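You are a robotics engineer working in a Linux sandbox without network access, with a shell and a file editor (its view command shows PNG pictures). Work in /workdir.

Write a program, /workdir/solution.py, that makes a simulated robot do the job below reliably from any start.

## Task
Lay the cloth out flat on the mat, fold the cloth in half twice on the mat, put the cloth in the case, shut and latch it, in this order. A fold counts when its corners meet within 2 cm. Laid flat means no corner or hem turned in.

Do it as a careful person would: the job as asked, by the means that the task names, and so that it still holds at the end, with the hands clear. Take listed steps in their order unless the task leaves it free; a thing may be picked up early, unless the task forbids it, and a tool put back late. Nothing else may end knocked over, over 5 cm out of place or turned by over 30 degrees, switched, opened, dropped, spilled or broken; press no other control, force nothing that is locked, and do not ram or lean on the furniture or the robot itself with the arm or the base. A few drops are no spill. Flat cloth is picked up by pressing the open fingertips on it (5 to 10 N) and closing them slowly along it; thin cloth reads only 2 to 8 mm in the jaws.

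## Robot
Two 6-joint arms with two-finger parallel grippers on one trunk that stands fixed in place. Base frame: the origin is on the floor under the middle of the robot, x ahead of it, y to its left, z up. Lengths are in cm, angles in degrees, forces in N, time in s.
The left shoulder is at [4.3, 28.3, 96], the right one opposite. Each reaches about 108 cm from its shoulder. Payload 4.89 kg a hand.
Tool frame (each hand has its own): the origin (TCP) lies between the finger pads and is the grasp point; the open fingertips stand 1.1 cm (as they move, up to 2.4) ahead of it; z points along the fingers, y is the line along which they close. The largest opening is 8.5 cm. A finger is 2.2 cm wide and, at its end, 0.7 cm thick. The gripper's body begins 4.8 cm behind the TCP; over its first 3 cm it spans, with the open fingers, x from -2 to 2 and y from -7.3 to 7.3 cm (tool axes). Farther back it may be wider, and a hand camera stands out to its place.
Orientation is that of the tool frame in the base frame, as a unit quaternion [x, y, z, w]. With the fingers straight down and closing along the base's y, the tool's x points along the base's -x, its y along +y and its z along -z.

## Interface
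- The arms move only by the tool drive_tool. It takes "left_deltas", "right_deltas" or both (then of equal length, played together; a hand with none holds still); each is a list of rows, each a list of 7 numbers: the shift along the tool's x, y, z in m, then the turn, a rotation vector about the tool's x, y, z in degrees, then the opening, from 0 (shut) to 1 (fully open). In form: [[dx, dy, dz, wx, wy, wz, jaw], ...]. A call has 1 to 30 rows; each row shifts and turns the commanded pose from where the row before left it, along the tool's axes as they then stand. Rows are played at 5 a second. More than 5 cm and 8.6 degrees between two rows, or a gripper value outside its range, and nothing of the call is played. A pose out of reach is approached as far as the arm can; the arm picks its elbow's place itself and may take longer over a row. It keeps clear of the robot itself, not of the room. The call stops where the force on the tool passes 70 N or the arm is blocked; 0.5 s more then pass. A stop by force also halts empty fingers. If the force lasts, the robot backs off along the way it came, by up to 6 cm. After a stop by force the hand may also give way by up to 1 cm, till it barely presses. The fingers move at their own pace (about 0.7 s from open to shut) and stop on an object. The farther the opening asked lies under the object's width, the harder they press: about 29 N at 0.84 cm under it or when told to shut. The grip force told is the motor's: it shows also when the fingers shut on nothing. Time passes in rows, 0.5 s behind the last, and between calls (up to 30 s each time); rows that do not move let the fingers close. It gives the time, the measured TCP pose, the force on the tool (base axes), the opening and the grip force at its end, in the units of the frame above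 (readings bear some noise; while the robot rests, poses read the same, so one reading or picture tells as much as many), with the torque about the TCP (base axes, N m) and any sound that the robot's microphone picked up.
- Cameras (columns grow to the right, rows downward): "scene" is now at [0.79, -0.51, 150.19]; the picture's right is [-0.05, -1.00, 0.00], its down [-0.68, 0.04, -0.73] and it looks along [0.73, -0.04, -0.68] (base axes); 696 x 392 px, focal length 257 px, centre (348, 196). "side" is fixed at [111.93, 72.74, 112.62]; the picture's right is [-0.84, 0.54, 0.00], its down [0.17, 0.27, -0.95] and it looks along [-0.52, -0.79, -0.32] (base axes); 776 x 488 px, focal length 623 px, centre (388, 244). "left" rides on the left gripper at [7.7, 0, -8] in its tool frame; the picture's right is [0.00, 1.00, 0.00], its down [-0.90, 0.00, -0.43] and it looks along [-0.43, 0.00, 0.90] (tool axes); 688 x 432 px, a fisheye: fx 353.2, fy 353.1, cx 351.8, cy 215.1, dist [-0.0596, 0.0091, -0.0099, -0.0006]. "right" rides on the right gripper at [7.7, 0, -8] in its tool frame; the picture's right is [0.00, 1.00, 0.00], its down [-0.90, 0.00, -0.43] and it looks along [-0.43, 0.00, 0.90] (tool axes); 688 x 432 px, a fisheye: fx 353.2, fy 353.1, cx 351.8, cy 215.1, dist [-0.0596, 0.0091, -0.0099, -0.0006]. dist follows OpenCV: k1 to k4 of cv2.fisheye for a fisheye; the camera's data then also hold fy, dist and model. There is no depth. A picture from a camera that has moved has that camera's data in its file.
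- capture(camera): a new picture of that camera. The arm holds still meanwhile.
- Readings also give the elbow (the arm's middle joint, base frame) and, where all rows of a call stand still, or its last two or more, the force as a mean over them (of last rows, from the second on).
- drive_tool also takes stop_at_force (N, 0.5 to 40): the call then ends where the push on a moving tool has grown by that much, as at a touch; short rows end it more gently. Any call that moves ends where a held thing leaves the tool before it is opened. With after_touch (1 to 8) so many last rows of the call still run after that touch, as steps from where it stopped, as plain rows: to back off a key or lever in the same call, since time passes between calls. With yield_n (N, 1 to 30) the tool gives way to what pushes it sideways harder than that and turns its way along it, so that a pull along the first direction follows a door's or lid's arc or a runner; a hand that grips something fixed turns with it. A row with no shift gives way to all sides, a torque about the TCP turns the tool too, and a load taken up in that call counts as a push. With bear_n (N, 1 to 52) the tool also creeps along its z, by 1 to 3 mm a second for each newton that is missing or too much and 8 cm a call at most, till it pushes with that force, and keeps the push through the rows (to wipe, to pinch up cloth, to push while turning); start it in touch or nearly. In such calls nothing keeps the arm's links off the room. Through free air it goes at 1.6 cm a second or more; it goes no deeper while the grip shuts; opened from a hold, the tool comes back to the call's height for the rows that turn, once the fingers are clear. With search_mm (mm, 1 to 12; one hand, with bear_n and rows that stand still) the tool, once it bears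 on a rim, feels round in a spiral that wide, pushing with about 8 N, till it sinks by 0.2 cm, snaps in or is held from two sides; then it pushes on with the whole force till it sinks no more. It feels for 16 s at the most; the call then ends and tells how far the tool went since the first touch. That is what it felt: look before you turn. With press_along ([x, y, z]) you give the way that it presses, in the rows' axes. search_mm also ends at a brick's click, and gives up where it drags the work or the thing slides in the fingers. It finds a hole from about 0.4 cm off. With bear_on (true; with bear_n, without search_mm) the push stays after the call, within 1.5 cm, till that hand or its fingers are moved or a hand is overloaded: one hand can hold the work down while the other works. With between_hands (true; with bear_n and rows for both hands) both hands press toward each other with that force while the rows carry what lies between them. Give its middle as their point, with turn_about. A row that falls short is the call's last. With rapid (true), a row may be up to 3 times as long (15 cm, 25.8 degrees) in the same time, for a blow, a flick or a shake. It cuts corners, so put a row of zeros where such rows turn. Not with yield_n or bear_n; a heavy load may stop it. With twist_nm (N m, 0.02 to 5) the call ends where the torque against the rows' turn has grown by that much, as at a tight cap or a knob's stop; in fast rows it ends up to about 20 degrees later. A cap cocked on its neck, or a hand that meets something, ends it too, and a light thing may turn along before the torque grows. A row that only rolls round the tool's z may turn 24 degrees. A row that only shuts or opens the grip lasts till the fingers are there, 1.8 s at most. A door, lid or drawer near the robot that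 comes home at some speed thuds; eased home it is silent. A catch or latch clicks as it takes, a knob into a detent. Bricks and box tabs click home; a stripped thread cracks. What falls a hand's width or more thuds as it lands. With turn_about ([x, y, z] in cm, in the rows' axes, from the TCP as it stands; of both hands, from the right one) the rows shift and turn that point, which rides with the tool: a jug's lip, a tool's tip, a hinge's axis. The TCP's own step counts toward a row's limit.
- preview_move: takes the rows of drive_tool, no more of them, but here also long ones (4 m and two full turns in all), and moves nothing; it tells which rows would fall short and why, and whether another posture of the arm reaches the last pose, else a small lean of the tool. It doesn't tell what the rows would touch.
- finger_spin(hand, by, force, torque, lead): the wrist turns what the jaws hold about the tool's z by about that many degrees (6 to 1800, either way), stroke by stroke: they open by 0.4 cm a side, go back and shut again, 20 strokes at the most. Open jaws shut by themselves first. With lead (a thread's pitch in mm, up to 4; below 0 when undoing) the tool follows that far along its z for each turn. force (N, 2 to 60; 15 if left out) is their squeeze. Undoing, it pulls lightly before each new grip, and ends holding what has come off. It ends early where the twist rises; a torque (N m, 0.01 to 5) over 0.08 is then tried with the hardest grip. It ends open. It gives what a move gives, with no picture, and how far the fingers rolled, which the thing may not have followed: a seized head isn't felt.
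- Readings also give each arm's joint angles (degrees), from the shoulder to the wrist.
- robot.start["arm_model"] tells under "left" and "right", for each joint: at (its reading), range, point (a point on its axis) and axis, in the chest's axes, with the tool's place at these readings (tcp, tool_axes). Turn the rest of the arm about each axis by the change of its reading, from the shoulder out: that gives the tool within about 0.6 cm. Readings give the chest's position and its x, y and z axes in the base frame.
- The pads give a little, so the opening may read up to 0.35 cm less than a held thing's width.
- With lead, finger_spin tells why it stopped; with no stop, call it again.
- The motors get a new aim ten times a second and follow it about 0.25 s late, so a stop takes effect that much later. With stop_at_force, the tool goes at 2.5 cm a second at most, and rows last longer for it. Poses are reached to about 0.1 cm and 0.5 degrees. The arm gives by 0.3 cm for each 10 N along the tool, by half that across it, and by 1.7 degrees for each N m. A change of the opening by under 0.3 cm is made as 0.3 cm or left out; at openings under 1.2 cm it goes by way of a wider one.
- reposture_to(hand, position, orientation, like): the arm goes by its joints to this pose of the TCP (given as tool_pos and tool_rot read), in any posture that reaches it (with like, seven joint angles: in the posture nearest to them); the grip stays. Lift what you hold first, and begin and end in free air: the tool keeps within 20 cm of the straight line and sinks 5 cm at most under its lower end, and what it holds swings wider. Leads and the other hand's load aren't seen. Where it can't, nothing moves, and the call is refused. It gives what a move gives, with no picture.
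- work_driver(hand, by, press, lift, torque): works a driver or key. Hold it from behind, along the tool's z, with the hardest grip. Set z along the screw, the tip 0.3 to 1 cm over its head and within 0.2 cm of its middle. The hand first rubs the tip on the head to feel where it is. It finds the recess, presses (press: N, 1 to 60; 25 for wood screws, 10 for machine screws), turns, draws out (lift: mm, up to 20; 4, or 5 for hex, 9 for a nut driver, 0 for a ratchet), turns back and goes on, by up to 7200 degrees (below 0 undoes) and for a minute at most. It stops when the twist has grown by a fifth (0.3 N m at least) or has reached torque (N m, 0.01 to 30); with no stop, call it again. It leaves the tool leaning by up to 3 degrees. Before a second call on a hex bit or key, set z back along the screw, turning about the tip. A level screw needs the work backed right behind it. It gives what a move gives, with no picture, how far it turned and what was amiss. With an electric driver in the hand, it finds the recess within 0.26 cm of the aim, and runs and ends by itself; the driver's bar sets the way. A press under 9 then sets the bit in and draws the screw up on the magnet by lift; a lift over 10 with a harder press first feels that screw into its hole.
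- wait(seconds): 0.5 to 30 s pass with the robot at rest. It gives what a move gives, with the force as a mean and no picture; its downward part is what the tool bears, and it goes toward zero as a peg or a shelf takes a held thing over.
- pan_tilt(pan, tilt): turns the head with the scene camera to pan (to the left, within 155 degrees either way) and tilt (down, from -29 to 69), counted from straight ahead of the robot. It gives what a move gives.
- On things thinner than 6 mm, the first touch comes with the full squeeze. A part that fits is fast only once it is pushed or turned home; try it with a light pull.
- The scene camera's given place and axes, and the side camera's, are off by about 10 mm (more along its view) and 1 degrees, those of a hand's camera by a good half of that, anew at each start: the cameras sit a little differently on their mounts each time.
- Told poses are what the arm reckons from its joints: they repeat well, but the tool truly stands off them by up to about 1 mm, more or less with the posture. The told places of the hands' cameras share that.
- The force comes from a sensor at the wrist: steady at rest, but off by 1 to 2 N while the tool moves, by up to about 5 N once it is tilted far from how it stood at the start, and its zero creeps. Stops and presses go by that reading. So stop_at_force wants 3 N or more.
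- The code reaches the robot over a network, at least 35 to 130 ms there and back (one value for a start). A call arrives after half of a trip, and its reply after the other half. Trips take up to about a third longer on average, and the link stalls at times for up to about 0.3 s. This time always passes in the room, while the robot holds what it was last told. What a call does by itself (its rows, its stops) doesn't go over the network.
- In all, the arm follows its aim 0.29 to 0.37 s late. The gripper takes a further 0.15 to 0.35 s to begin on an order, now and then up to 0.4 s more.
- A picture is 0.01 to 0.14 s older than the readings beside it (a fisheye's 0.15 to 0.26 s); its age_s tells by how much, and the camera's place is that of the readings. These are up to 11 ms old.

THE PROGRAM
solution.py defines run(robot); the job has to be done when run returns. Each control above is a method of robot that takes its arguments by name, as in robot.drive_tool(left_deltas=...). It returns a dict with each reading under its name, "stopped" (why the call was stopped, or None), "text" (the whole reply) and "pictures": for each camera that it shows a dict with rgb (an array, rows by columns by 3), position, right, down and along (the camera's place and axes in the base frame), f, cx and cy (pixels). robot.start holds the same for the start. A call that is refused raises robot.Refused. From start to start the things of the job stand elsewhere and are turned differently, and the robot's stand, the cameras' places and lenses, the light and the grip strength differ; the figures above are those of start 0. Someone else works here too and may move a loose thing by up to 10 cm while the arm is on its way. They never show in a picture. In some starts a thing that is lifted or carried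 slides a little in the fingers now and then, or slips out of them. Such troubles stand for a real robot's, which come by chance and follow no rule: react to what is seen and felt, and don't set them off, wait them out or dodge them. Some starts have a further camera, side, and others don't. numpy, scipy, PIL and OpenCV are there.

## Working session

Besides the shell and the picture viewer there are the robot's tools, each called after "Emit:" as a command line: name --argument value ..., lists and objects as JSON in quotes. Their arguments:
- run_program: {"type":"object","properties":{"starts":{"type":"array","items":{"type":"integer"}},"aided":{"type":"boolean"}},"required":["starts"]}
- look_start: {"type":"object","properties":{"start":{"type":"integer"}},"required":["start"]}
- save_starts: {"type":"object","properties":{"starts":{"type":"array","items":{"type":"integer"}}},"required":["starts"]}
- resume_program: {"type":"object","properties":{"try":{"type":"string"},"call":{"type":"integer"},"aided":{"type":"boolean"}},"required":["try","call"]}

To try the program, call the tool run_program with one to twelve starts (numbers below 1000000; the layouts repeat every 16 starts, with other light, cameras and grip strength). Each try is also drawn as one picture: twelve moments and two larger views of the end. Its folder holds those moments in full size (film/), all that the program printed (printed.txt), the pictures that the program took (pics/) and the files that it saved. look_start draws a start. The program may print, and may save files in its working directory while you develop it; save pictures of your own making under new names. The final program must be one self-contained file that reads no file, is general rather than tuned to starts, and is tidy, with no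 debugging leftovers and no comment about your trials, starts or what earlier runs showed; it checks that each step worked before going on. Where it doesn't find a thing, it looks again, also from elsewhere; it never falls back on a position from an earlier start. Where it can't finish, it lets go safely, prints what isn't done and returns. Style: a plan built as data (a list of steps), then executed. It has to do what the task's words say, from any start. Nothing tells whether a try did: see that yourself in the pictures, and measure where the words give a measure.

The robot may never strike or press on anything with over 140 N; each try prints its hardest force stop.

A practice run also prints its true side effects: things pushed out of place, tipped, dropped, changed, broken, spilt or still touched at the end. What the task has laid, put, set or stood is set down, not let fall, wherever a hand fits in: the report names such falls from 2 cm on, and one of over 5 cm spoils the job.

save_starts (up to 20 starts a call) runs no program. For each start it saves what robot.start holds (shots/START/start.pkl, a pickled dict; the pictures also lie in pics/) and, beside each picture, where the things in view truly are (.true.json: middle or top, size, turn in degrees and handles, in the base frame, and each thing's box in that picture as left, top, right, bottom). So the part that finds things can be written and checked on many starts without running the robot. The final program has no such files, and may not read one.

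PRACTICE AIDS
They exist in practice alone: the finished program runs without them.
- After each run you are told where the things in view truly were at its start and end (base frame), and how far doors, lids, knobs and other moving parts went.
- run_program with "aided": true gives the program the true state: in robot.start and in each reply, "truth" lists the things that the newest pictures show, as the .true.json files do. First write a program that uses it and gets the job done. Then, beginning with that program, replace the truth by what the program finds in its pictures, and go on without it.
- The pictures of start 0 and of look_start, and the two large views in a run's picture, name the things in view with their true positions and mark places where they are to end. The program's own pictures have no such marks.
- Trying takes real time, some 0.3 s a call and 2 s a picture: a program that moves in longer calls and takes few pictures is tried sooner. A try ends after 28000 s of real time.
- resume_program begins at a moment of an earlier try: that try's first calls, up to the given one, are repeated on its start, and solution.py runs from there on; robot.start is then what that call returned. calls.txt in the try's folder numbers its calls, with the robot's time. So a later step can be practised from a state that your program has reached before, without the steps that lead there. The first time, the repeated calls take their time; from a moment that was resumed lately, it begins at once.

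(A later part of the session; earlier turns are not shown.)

View /tmp/m.png

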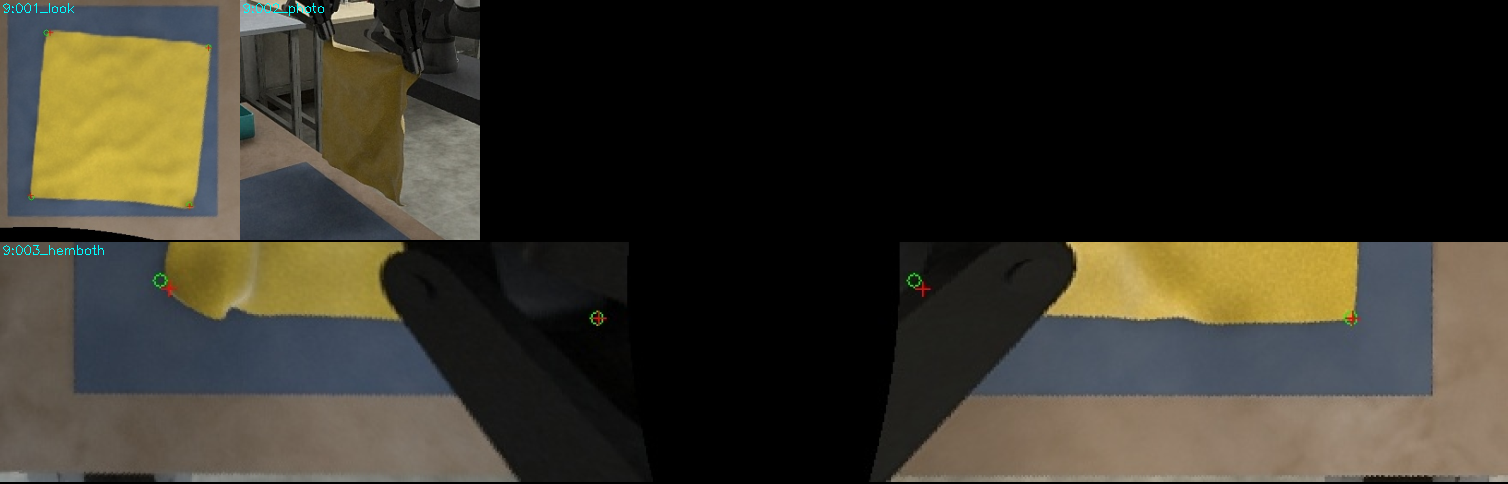

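```bash
cd /workdir/dev; ls; wc -l p*.py dbg.py; cat p1_geometry.py p2_motion.py
```

```text
base.py
build.py
dbg.py
e30.py
e31.py
e32.py
e33.py
e34.py
lib.py
mont.py
off.py
old
p1_geometry.py
p2_motion.py
p3_vision.py
p4_survey.py
p5_shape.py
p6_grips.py
p7_spread.py
p8_fold.py
p9_case.py
rows.py
x_common.py
  174 p1_geometry.py
   90 p2_motion.py
  323 p3_vision.py
  117 p4_survey.py
  158 p5_shape.py
  211 p6_grips.py
  126 p7_spread.py
  113 p8_fold.py
  228 p9_case.py
   76 dbg.py
 1616 total
"""Spread a cloth on the mat, fold it twice, put it in the case, shut and latch the case.

Lengths are in cm and angles in degrees, in the robot's base frame.  A hand's pose is the
vector (x, y, z, yaw, lean_x, lean_y): the place of the shut fingertips, the heading of the
hand camera (the fingers close across it), and how far the fingers lean from straight down.
"""
from dataclasses import dataclass, replace

import cv2
import numpy as np
from scipy.optimize import least_squares
from scipy.spatial.transform import Rotation

HANDS = ("left", "right")
SIDE = {"left": 1, "right": -1}
OTHER = {"left": "right", "right": "left"}
FULL_OPENING = 8.5
FINGER = 0.7                   # a fingertip's thickness
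TIP = 2.5                      # shut fingertips ahead of the TCP
ROW_TIME = 0.2
TABLE_GUESS = 74.0             # only for the first look; the height is then felt


class Trouble(Exception):
    """A step did not come out as it should, and has to be tried again."""


class Rumpled(Trouble):
    """The cloth has lost its shape, and has to be laid out anew."""


# ---------------------------------------------------------------- geometry

def unit(vector):
    vector = np.asarray(vector, float)
    return vector / max(np.linalg.norm(vector), 1e-9)


def heading(angle):
    return np.array([np.cos(np.radians(angle)), np.sin(np.radians(angle))])


def bearing(vector):
    return float(np.degrees(np.arctan2(vector[1], vector[0])))


def wrap(angle, period=360.0):
    return (angle + period / 2) % period - period / 2


def across(vector):
    """The vector turned a quarter turn to the left."""
    return np.array([-vector[1], vector[0]])


def distance(a, b):
    return float(np.linalg.norm(np.asarray(a) - np.asarray(b)))


def pose(xy, z, yaw=0.0, lean=(0.0, 0.0)):
    return np.array([xy[0], xy[1], z, yaw, lean[0], lean[1]], float)


def shifted(hand_pose, x=0.0, y=0.0, z=0.0):
    return hand_pose + np.array([x, y, z, 0, 0, 0])


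def at_height(hand_pose, z):
    return shifted(hand_pose, z=z - hand_pose[2])


def tip_retreat(opening):
    """How far the open fingertips stand behind the shut ones."""
    return 1.4 * (opening / FULL_OPENING) ** 2.3


def lean_matrix(lean):
    return Rotation.from_rotvec([lean[1], -lean[0], 0], degrees=True).as_matrix()


def tool_frame(hand_pose):
    """TCP and tool axes of a pose."""
    c, s = heading(hand_pose[3])
    axes = lean_matrix(hand_pose[4:]) @ np.array([[-c, -s, 0], [-s, c, 0], [0, 0, -1]])
    return hand_pose[:3] - TIP * axes[:, 2], axes


def pose_of(tcp, axes):
    along = axes[:, 2]
    lean = unit(along[:2]) * np.degrees(np.arccos(np.clip(-along[2], -1, 1)))
    upright = lean_matrix(lean).T @ axes
    tip = tcp + TIP * along
    return pose(tip, tip[2], bearing(-upright[:, 0]), lean)


def segment_distances(points, a, b):
    share = np.clip((points - a) @ (b - a) / max((b - a) @ (b - a), 1e-9), 0, 1)
    return np.linalg.norm(points - a - share[:, None] * (b - a), axis=1)


def outside_hull(points, corners):
    """How far each point lies outside the corners' convex hull (negative inside)."""
    hull = corners[cv2.convexHull(corners.astype(np.float32), returnPoints=False)[:, 0]]
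    edges = np.roll(hull, -1, axis=0) - hull
    normals = np.column_stack([edges[:, 1], -edges[:, 0]])
    normals /= np.maximum(np.linalg.norm(normals, axis=1, keepdims=True), 1e-9)
    return (points @ normals.T - (hull * normals).sum(axis=1)).max(axis=1)


class Arm:
    """Reach and bulk of one arm, worked out from the robot's own model."""

    def __init__(self, hand, start):
        model = start["arm_model"][hand]
        point, axis = np.array(model["point"]), np.array(model["axis"])
        self.side = SIDE[hand]
        self.base = point[0] + start["chest position"]
        self.upper = np.linalg.norm(np.cross(point[3] - point[1], axis[1]))
        self.fore = np.linalg.norm(np.cross(point[4] - point[3], axis[1]))
        self.offset = abs((point[5] - point[0]) @ axis[1])
        self.wrist = abs((point[6] - point[5]) @ axis[5])
        self.tool = abs((model["tcp"] - point[5]) @ axis[6])

    def joints(self, hand_pose):
        """The arm's heading, and the crossing points of its last three axes."""
        tcp, axes = tool_frame(hand_pose)
        last = tcp - self.tool * axes[:, 2]
        out = (last - self.base)[:2]
        turn = bearing(out) + self.side * np.degrees(np.arcsin(self.offset / np.linalg.norm(out)))
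        lateral = np.append(across(heading(turn)), 0)
        middle = last - self.wrist * unit(np.cross(axes[:, 2], lateral))
        return turn, middle + self.side * self.offset * lateral, middle, last

    def slack(self, hand_pose):
        """How much farther the arm could stretch."""
        return self.upper + self.fore - distance(self.joints(hand_pose)[1], self.base)

    def can_roll(self, hand_pose):
        return abs(hand_pose[3] - self.joints(hand_pose)[0]) < 160 and abs(hand_pose[3]) < 176

    def can_follow(self, route):
        return all(self.slack(step) > 2.0 and self.can_roll(step) for step in route)

    def within_reach(self, hand_pose, way=None):
        """The pose, leant just enough to be reached: outward, or along the given way."""
        outward = unit(hand_pose[:2] - self.base[:2])
        way = outward if way is None else way * np.sign(way @ outward or 1)
        leant = hand_pose.copy()
        for _ in range(55):
            if self.slack(leant) > 2.0:
                break
            leant[4:] += way
        return leant

    def clearance(self, hand_pose, points):
        """Least gap between the points and the arm, from the elbow to the gripper's body."""
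        turn, first, middle, last = self.joints(hand_pose)
        tcp, axes = tool_frame(hand_pose)
        span = min(distance(first, self.base), self.upper + self.fore - 0.01)
        line = unit(first - self.base)
        part = (span ** 2 + self.upper ** 2 - self.fore ** 2) / (2 * span)
        upward = unit(np.array([0, 0, 1]) - line[2] * line)
        elbow = self.base + part * line + np.sqrt(self.upper ** 2 - part ** 2) * upward
        capsules = [
            (elbow, first, 4.5),
            (first + 2.5 * unit(first - middle), middle, 4.3),
            (middle + 2.5 * unit(middle - last), last, 4.3),
            (last - 2.5 * axes[:, 2], tcp - 12 * axes[:, 2], 4.3),
            (tcp + axes @ (0, -4, -7.5), tcp + axes @ (0, 4, -7.5), 2.8),
            (tcp + axes @ (4, 0, -12), tcp + axes @ (8.5, 0, -9.5), 2.8),
        ]
        return min(segment_distances(points, a, b).min() - radius for a, b, radius in capsules)


# ---------------------------------------------------------------- motion

class Hands:
    """Both hands: their latest readings and their moves."""

    def __init__(self, robot):
        self.robot = robot
        self.reading = robot.start
        self.arm = {hand: Arm(hand, robot.start) for hand in HANDS}
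        self.opening = {hand: min(self.width(hand), FULL_OPENING) for hand in HANDS}
        self.empty = dict.fromkeys(HANDS, 0.0)     # what the jaws read when shut on nothing

    def frame(self, hand):
        return (np.array(self.reading[hand + "_tool_pos"], float),
                Rotation.from_quat(self.reading[hand + "_tool_rot"]).as_matrix())

    def pose(self, hand):
        return pose_of(*self.frame(hand))

    def width(self, hand):
        return self.reading[hand + "_width"]

    def force(self, hand):
        return np.array(self.reading.get(hand + "_mean force", self.reading[hand + "_ft_force"]))

    def holds(self, hand):
        return self.opening[hand] == 0 and self.width(hand) > self.empty[hand] + 0.055

    def heard(self, sound):
        return any(line.startswith("heard") and sound in line for line in self.reading["text"].splitlines())

    def wait(self, seconds=0.5):
        self.reading = self.robot.wait(seconds=seconds)

    def play(self, tracks, openings=None, **options):
        """Drive the hands through equally long lists of poses; tell why that stopped, if it did."""
        rows = {}
        for hand, track in tracks.items():
            widths = np.broadcast_to((openings or self.opening).get(hand, self.opening[hand]), len(track))
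            tcp, axes = self.frame(hand)
            rows[hand] = []
            for step, width in zip(track, widths):
                new_tcp, new_axes = tool_frame(step)
                turn = Rotation.from_matrix(axes.T @ new_axes).as_rotvec(degrees=True)
                row = [*(axes.T @ (new_tcp - tcp) / 100), *turn, width / FULL_OPENING]
                rows[hand].append([float(value) for value in row])
                tcp, axes = new_tcp, new_axes
            self.opening[hand] = float(widths[-1])
        for first in range(0, len(track), 30):
            deltas = {hand + "_deltas": part[first:first + 30] for hand, part in rows.items()}
            self.reading = self.robot.drive_tool(**deltas, **options)
            DBG.drive(self, options)  #DBG
            if self.reading["stopped"]:
                return self.reading["stopped"]
        return None

    def trace(self, routes, speed=18.0, openings=None, **options):
        """Move smoothly from where the hands are through their routes (as many poses each)."""
        knots = {hand: np.array([self.pose(hand), *route]) for hand, route in routes.items()}
        legs = 1e-3
        for route in knots.values():
            steps = np.diff(route, axis=0)
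            turn = np.abs(steps[:, 3]) + np.linalg.norm(steps[:, 4:], axis=1)
            legs = np.maximum(legs, np.maximum(np.linalg.norm(steps[:, :3], axis=1) / speed, turn / 36))
        times = np.concatenate([[0], np.cumsum(legs)])
        count = int(np.ceil(times[-1] / ROW_TIME))
        pace = np.array([0.35, 0.7] + [1] * (count - 2) + [0.7, 0.35] if count > 2 else [1] * count)
        moments = np.cumsum(pace) / pace.sum() * times[-1]
        tracks = {hand: np.column_stack([np.interp(moments, times, column) for column in route.T])
                  for hand, route in knots.items()}
        return self.play(tracks, openings, **options)

    def go(self, routes, speed=18.0, openings=None):
        """Move through free air, leaning where the reach needs it, and make sure of arriving."""
        routes = {hand: [self.arm[hand].within_reach(step) for step in np.atleast_2d(route)]
                  for hand, route in routes.items()}
        stopped = self.trace(routes, speed, openings)
        for hand, route in routes.items():
            if stopped or distance(self.pose(hand)[:3], route[-1][:3]) > 1.5:
                raise Trouble(f"the {hand} hand did not get through ({stopped or 'fell short'})")

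    def set_opening(self, openings):
        self.play({hand: [self.pose(hand)] for hand in openings}, openings)

    def touch(self, targets, force=4.0):
        """Creep toward the targets until something is felt; tell whether it was."""
        routes = {hand: [target] for hand, target in targets.items()}
        return self.trace(routes, speed=2.5, stop_at_force=force) is not None
```

```bash
cd /workdir/dev; cat p6_grips.py p8_fold.py
```

```text
# ---------------------------------------------------------------- taking hold of the cloth

LAYER = 0.2                    # the cloth's thickness
SCOOP_DEPTH = 3.8              # how much of an edge is bent up into the jaws


class Grip:
    """How the fingers close on the lying cloth; they meet at a point, closing along a way.

    A pinch presses both fingertips on the cloth and takes its top layer alone.  A scoop sets
    one fingertip on the table outside an edge and slides it to the other, which waits on the
    cloth; the hand leans so that both touch, and all layers are bent up into the jaws.
    """

    def __init__(self, job, hand, point, way, width, layers=0, wanted_yaw=0.0):
        self.point, self.way, self.width, self.layers, self.z = point, way, width, layers, job.mat.z
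        arm = job.hands.arm[hand]
        options = []
        for self.yaw in wrap(bearing(way) + np.array([90, -90])):
            self.lean = np.zeros(2)
            leans = [arm.within_reach(self.stance(opening), heading(self.yaw)) - self.stance(opening)
                     for opening in (width, 0)]
            self.lean = max(leans, key=np.linalg.norm)[4:]
            if np.linalg.norm(self.lean) < 30 and arm.can_roll(self.stance(0)):
                options.append((abs(self.yaw - wanted_yaw), self.yaw, self.lean))
        if not options:
            raise Trouble(f"the cloth is out of the {hand} hand's reach")
        _, self.yaw, self.lean = min(options, key=lambda option: option[0])

    @classmethod
    def scoop(cls, job, hand, edge, inward, layers=1, wanted_yaw=0.0):
        return cls(job, hand, edge + SCOOP_DEPTH * inward, inward, SCOOP_DEPTH + 0.7, layers, wanted_yaw)

    def stance(self, opening):
        """The hand's pose while the jaws are so far open."""
        retreat = tip_retreat(opening)
        if not self.layers:
            return pose(self.point, self.z - retreat, self.yaw, self.lean)
        tilt = min((self.layers * LAYER - 0.08) / (opening + FINGER), np.radians(3.5 * self.layers))
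        return pose(self.point - (opening / 2 - retreat * tilt) * self.way,
                    self.z - retreat + (opening / 2 + FINGER) * tilt, self.yaw,
                    self.lean + np.degrees(tilt) * self.way)


def look_closely(job, grips):
    """Bring the hands over their grips; give the silhouette that each one sees there."""
    above = {hand: shifted(grip.stance(grip.width), z=10) for hand, grip in grips.items()}
    openings = dict.fromkeys(grips, 7.0)
    if all(distance(job.hands.pose(hand)[:2], above[hand][:2]) < 6 for hand in grips):
        job.hands.go(above, openings=openings)
    else:
        job.travel(above, openings)
    views = dict(zip(grips, job.eyes.look(*grips)))
    return {hand: Shape(job, [views[hand]], Grid(grips[hand].point, 20, 0.1)) for hand in grips}


def close_grips(job, grips):
    """Press the fingertips down and close them slowly; tell whether all hands hold the cloth."""
    hands = job.hands
    first = {hand: grip.stance(grip.width) for hand, grip in grips.items()}
    hands.go({hand: [shifted(step, z=3.5), shifted(step, z=0.7)] for hand, step in first.items()},
             openings={hand: grip.width for hand, grip in grips.items()})
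    force = 16 if any(grip.layers for grip in grips.values()) else 10
    hands.play({hand: [hands.pose(hand)] * 8 for hand in grips}, bear_n=force)
    DBG.log("  landed", [(np.round(hands.pose(k)[2] - first[k][2], 2), hands.reading[k + "_ft_torque"]) for k in grips])  #DBG
    shares = [*np.linspace(1, 0, 13)[1:], 0, 0]
    tracks, openings = {}, {}
    for hand, grip in grips.items():
        sunk = hands.pose(hand)[2] - first[hand][2]
        sway = (0 if grip.layers else 0.06) * heading(grip.yaw)    # a row that stood still would wait for the jaws
        openings[hand] = [share * grip.width for share in shares]
        tracks[hand] = [shifted(grip.stance(opening), *(row % 2 * sway), z=sunk)
                        for row, opening in enumerate(openings[hand])]
    hands.play(tracks, openings, bear_n=force)
    hands.trace({hand: [shifted(hands.pose(hand), z=1.5)] for hand in grips}, 6)
    DBG.log("GRIP", [(k, g.layers, g.width, np.round(g.point, 1), hands.width(k), hands.holds(k)) for k, g in grips.items()])  #DBG
    return all(hands.width(hand) > hands.empty[hand] + 0.1 + 0.06 * int(grip.layers / 2) for hand, grip in grips.items())


def put_back(job, grips):
    """Undo grips: open the fingers the way they closed, and lift them off."""
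    shares = np.linspace(0, 1, 7)
    for hand, grip in grips.items():
        job.hands.go({hand: shifted(grip.stance(0), z=0.4)}, 8)
        press = {} if grip.layers else {"bear_n": 8}
        job.hands.play({hand: [shifted(grip.stance(share * grip.width), z=0.3) for share in shares]},
                       {hand: shares * grip.width}, **press)
        job.hands.go({hand: shifted(job.hands.pose(hand), z=5)})


def clear_of_step(job, edge, inward):
    """Whether a scoop here stays clear of the mat's edge, which would stop the sliding finger."""
    corners = [edge + ahead * inward + aside * across(inward) for ahead in (-1.6, SCOOP_DEPTH) for aside in (-1.3, 1.3)]
    return len(set(job.mat.overhang(np.array(corners)) < 0)) == 1


def take_tip(job, hand, shape, tip, top_layer=False):
    """Take a jutting tip by a scoop or a pinch; after a miss, in another way."""
    wanted_yaw = -60 * SIDE[hand]

    def grip_at(tip, inward, inset):
        if inset is None and clear_of_step(job, tip, inward):
            return Grip.scoop(job, hand, tip, inward, 1.3, wanted_yaw)
        inset = inset or 2.8
        return Grip(job, hand, tip + inset * inward, across(inward), 1.35 * inset, 0, wanted_yaw)

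    inward = shape.inward(tip)
    for inset in (3.3, 4.2, None) if top_layer else (None, 3.3, 4.2):
        close = look_closely(job, {hand: grip_at(tip, inward, inset)})[hand]
        DBG.top("close", close.grid, job.mat.z, close.views, [tip] + close.tips(), [])  #DBG
        seen = close.tip_near(tip, 3.0)
        tip = close.edge_near(tip, inward) if seen is None else seen
        if close_grips(job, {hand: grip_at(tip, inward, inset)}):
            return
    raise Trouble("the fingers did not get hold of the cloth")


def take_edges(job, edges, layers, inset=None):
    """Scoop up edges, given by a point and the way inward for each hand, where a close look shows them.

    With an inset, each hand takes its edge so far from the outer end.
    """
    def grips_at(edges):
        return {hand: Grip.scoop(job, hand, point, inward, layers, -90 * SIDE[hand] * (len(edges) - 1))
                for hand, (point, inward) in edges.items()}

    seen = {}
    for hand, close in look_closely(job, grips_at(edges)).items():
        point, inward = edges[hand]
        outward = SIDE[hand] * across(inward)
        if inset:
            point = close.edge_near(point + 1.5 * inward + inset * outward, -outward) - 1.5 * inward - inset * outward
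        point = close.edge_near(point, inward)
        DBG.log("  edge", hand, np.round(edges[hand][0], 1), np.round(point - edges[hand][0], 2))  #DBG
        if distance(point, edges[hand][0]) > 2:
            DBG.top("lost", close.grid, job.mat.z, close.views, [point], [])  #DBG
            raise Trouble("the cloth's edge is no longer there")
        seen[hand] = point, inward
    grips = grips_at(seen)
    if not close_grips(job, grips):
        put_back(job, grips)
        raise Trouble("the fingers did not get hold of the cloth")
    return grips


def carry(job, routes, speed=15.0):
    """Move the cloth, and make sure that it is still held."""
    job.hands.go(routes, speed)
    if not all(map(job.hands.holds, routes)):
        raise Rumpled("the cloth slipped out of the fingers")


def let_go(job, *hands):
    job.hands.set_opening(dict.fromkeys(hands, 3.0))
    job.hands.go({hand: shifted(job.hands.pose(hand), z=7) for hand in hands}, 10)


def slip_off(job, way, *hands):
    """Open the leaning hands a little and draw them off the laid edge, along a way."""
    job.hands.set_opening(dict.fromkeys(hands, 1.6))
    now = {hand: job.hands.pose(hand) for hand in hands}
    job.hands.go({hand: [shifted(step, *(4 * way), z=0.5), shifted(step, *(5 * way), z=5)]
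                  for hand, step in now.items()}, 7)


def iron(job, edges):
    """Pin the cloth behind each edge with one fingertip, and stroke the edge flat with the other."""
    hands = job.hands
    starts = {}
    for hand, (edge, inward) in edges.items():
        yaw = bearing(inward) + 90
        yaw = hands.pose(hand)[3] + wrap(yaw - hands.pose(hand)[3], 180)
        starts[hand] = hands.arm[hand].within_reach(pose(edge + 3.6 * inward, job.mat.z, yaw), heading(yaw))
    hands.go({hand: [shifted(start, z=4), shifted(start, z=0.9)] for hand, start in starts.items()},
             openings=dict.fromkeys(edges, 0))
    hands.play({hand: [hands.pose(hand)] * 6 for hand in edges}, bear_n=7)
    openings = np.array([*np.linspace(0, 3.3, 8)[1:], 3.3])
    hands.play({hand: [shifted(hands.pose(hand), *(-opening / 2 * inward), z=-tip_retreat(opening))
                       for opening in openings] for hand, (_, inward) in edges.items()},
               dict.fromkeys(edges, openings), bear_n=7)
    hands.go({hand: shifted(hands.pose(hand), z=5) for hand in edges})


def abreast(job, stations, span):
    """Routes for both hands side by side, through stations (x, y, height, lean) over the mat."""
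    mat = job.mat
    return {hand: [pose(mat.place(x, y + SIDE[hand] * span / 2), mat.z + height, mat.yaw - 90 * SIDE[hand],
                        lean * heading(mat.yaw)) for x, y, height, lean in stations] for hand in HANDS}


def hang_abreast(job, station, span):
    """Lift the cloth by both hands and swing them side by side to a station."""
    now = {hand: job.hands.pose(hand) for hand in HANDS}
    goal = {hand: route[0] for hand, route in abreast(job, [station], span).items()}
    line = (now["left"] - now["right"])[:2]
    routes = {hand: [] for hand in HANDS}
    for share in np.linspace(0, 1, 6)[1:]:
        steps = {hand: now[hand] + share * (goal[hand] - now[hand]) for hand in HANDS}
        middle = (steps["left"] + steps["right"])[:2] / 2
        half = heading(bearing(line) + share * wrap(job.mat.yaw + 90 - bearing(line))) / 2
        half *= (1 - share) * np.linalg.norm(line) + share * span
        for hand, step in steps.items():
            z = now[hand][2] + min(2 * share, 1) * (goal[hand][2] - now[hand][2])
            routes[hand].append(pose(middle + SIDE[hand] * half, z, step[3], step[4:]))
    carry(job, routes, 14)


def hand_span(job):
    return distance(job.hands.pose("left")[:2], job.hands.pose("right")[:2])


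# ---------------------------------------------------------------- folding and stowing

def fold_first(job):
    """Lift the near hem, trail half of the cloth onto the mat, and lay the held hem back on the free one."""
    hands, mat = job.hands, job.mat
    shape = current_shape(job)
    if not lies_flat(job, shape):
        raise Rumpled("the cloth no longer lies flat")
    corners = shape.corners()
    take_edges(job, hem_edges(corners[0], corners[3]), 1, HEM_INSET)
    span, hem = hand_span(job), near_line(job)
    far = hem + job.side - 2.5
    hang_abreast(job, (hem + 10, 0, job.side, 0), span)
    carry(job, abreast(job, [(hem - 5, 0, job.side - 0.5, -20)], span), 10)
    DBG.photo(job); DBG.cloth("hanging"); DBG.log("hand z", hands.pose("left")[2])  #DBG
    carry(job, abreast(job, [(hem - 3, 0, job.side - 2.5, -25), (hem + 9, 0, job.side - 7, -25), (far - 5, 0, 8, 0),
                             (far, 0, 5, 0)], span), 10)
    carry(job, abreast(job, [(hem + 19, 0, 8.5, 0), (hem + 13, 0, 9.5, 8)], span), 9)

    views = job.eyes.look(*HANDS)
    lower = Shape(job, views, Grid(mat.place(hem, 0), (14, 44), 0.1))
    ends = lower.quad()[[0, 3]]
    DBG.cloth("half laid"); DBG.log("ends", ends.ravel()); DBG.top("hemboth", lower.grid, mat.z + 0.2, views, ends)  #DBG
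    if abs(distance(*ends) - job.side) > 1.8:
        raise Rumpled("the free hem does not lie straight")
    along, middle = unit(ends[0] - ends[1]), ends.mean(axis=0)
    inward = -across(along)
    edges = {hand: (middle + SIDE[hand] * span / 2 * along, inward) for hand in HANDS}
    dragged = job.side - 1.2 - (far - mat.local(ends)[:, 0])     # the more is held, the farther the free hem follows
    held = dict(zip(HANDS, np.clip((dragged + HELD) / 2, 1.5, 4.2)))
    carry(job, {hand: [pose(edges[hand][0] + (held[hand] + back) * inward, mat.z + height,
                            bearing(inward) - 90 * SIDE[hand], lean * inward)
                       for back, height, lean in ((5, 6.5, 38), (1, 3.5, 48), (-0.3, 1.5, 50))] for hand in HANDS}, 7)
    slip_off(job, -inward, *HANDS)
    DBG.photo(job); DBG.cloth("laid"); DBG.log("held", dragged)  #DBG
    iron(job, edges)
    job.shape = look_at_cloth(job, middle + job.side / 4 * inward)
    if not lies_folded(job, job.shape, 1):
        raise Rumpled("the first fold is not true")


def page_turn(job, grip, goal, final_lean):
    """The route that turns a scooped edge over and lays it at the goal."""
    way = unit(goal - grip.point)
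    stations = ((0.06, 5, 0.0), (0.27, 8.5, 0.2), (0.54, 9, 0.5), (0.76, 6.5, 0.8), (0.94, 3.5, 0.96), (1, 1.6, 1))
    yaw = grip.yaw + wrap(bearing(way) - bearing(grip.way))
    return [pose(grip.point + share * (goal - grip.point), job.mat.z + height, yaw, -lean * final_lean * way)
            for share, height, lean in stations]


def fold_second(job):
    """Scoop up both layers at the strip's left end and turn them over onto its right end."""
    shape = current_shape(job)
    if not lies_folded(job, shape, 1):
        raise Rumpled("the cloth no longer lies folded")
    corners = shape.corners()
    start = corners[1] + job.side / 4 * unit(corners[0] - corners[1])
    end = corners[2] + job.side / 4 * unit(corners[3] - corners[2])
    inward = unit(end - start)
    hand = "right" if job.hands.arm["right"].slack(pose(start, job.mat.z, 0, 12 * inward)) > 1.0 else "left"
    job.rest(OTHER[hand])
    grip = take_edges(job, {hand: (start, inward)}, 2)[hand]
    DBG.cloth("scooped"); DBG.photo(job, hand)  #DBG
    routes = [page_turn(job, grip, end - (SCOOP_DEPTH - 0.3) * inward, lean) for lean in (50, 42, 34, 26)]
    route = next(filter(lambda route: job.hands.arm[hand].can_follow(route[1:]), routes), routes[-1])
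    carry(job, {hand: route[:1]}, 7)
    DBG.photo(job, hand); DBG.cloth("raised")  #DBG
    carry(job, {hand: route[1:]}, 7)
    slip_off(job, inward, hand)
    job.shape = look_at_cloth(job, end - job.side / 4 * inward)
    if not lies_folded(job, job.shape, 2):
        raise Rumpled("the second fold is not true")


def stow_cloth(job):
    """Scoop up the folded cloth by its open edge and trail it into the case."""
    hands = job.hands
    shape = current_shape(job)
    if not lies_folded(job, shape, 2):
        raise Rumpled("the cloth no longer lies folded")
    corners = shape.corners()
    edge = corners[2:].mean(axis=0)
    inward = unit(corners[:2].mean(axis=0) - edge)
    job.rest("left")
    find_case(job)
    case = job.case
    grip = take_edges(job, {"right": (edge, inward)}, 4)["right"]
    DBG.cloth("scooped"); DBG.photo(job, "right")  #DBG
    drop = job.side / 2 - SCOOP_DEPTH
    yaw = wrap(case.yaw - 90, 180)

    def inside(front, height, lean=0.0):
        return pose(case.place(front), case.z + 0.4 + height, yaw, -lean * heading(case.yaw))

    lift = [pose(grip.point + ahead * inward, job.mat.z + height, grip.yaw) for ahead, height in
            ((1.5, 5), (5, drop - 1), (6, drop + 10))]
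    carry(job, {"right": lift}, 8)
    DBG.cloth("hanging"); DBG.photo(job)  #DBG
    carry(job, {"right": [inside(2, drop + 10, 10), inside(-3, drop + 7, 10)]}, 12)
    check_case_in_place(job)
    end = job.side / 4 - SCOOP_DEPTH
    carry(job, {"right": [inside(-6.5, drop + 0.5, 12), inside(-4, drop - 1.2, 18), inside(end - 3, drop - 4.5, 22),
                          inside(end, 2.2, 20)]}, 6)
    DBG.photo(job)  #DBG
    hands.set_opening({"right": 2.0})
    hands.go({"right": [inside(end + 2, 6, 20), inside(end + 2, 11, 10)]}, 7)
    job.travel({"right": job.view_pose(case.centre, 30, yaw)}, {"right": FULL_OPENING})
    shape = Shape(job, job.eyes.look("right"), Grid(case.centre, 30, 0.15), case.z + 1.0)
    DBG.cloth("stowed"); DBG.top("stowed", shape.grid, case.z + 1, shape.views, [], [case.box_corners()[[0, 2, 6, 4]]]); DBG.log("in case", shape.area, side_lengths(shape.corners()), outside_hull(shape.contour, case.box_corners()[:, :2]).max())  #DBG
    if shape.area < 0.15 * job.side ** 2 or outside_hull(shape.contour, case.box_corners()[:, :2]).max() > 0.5:
        raise Rumpled("the cloth does not lie in the case")
```

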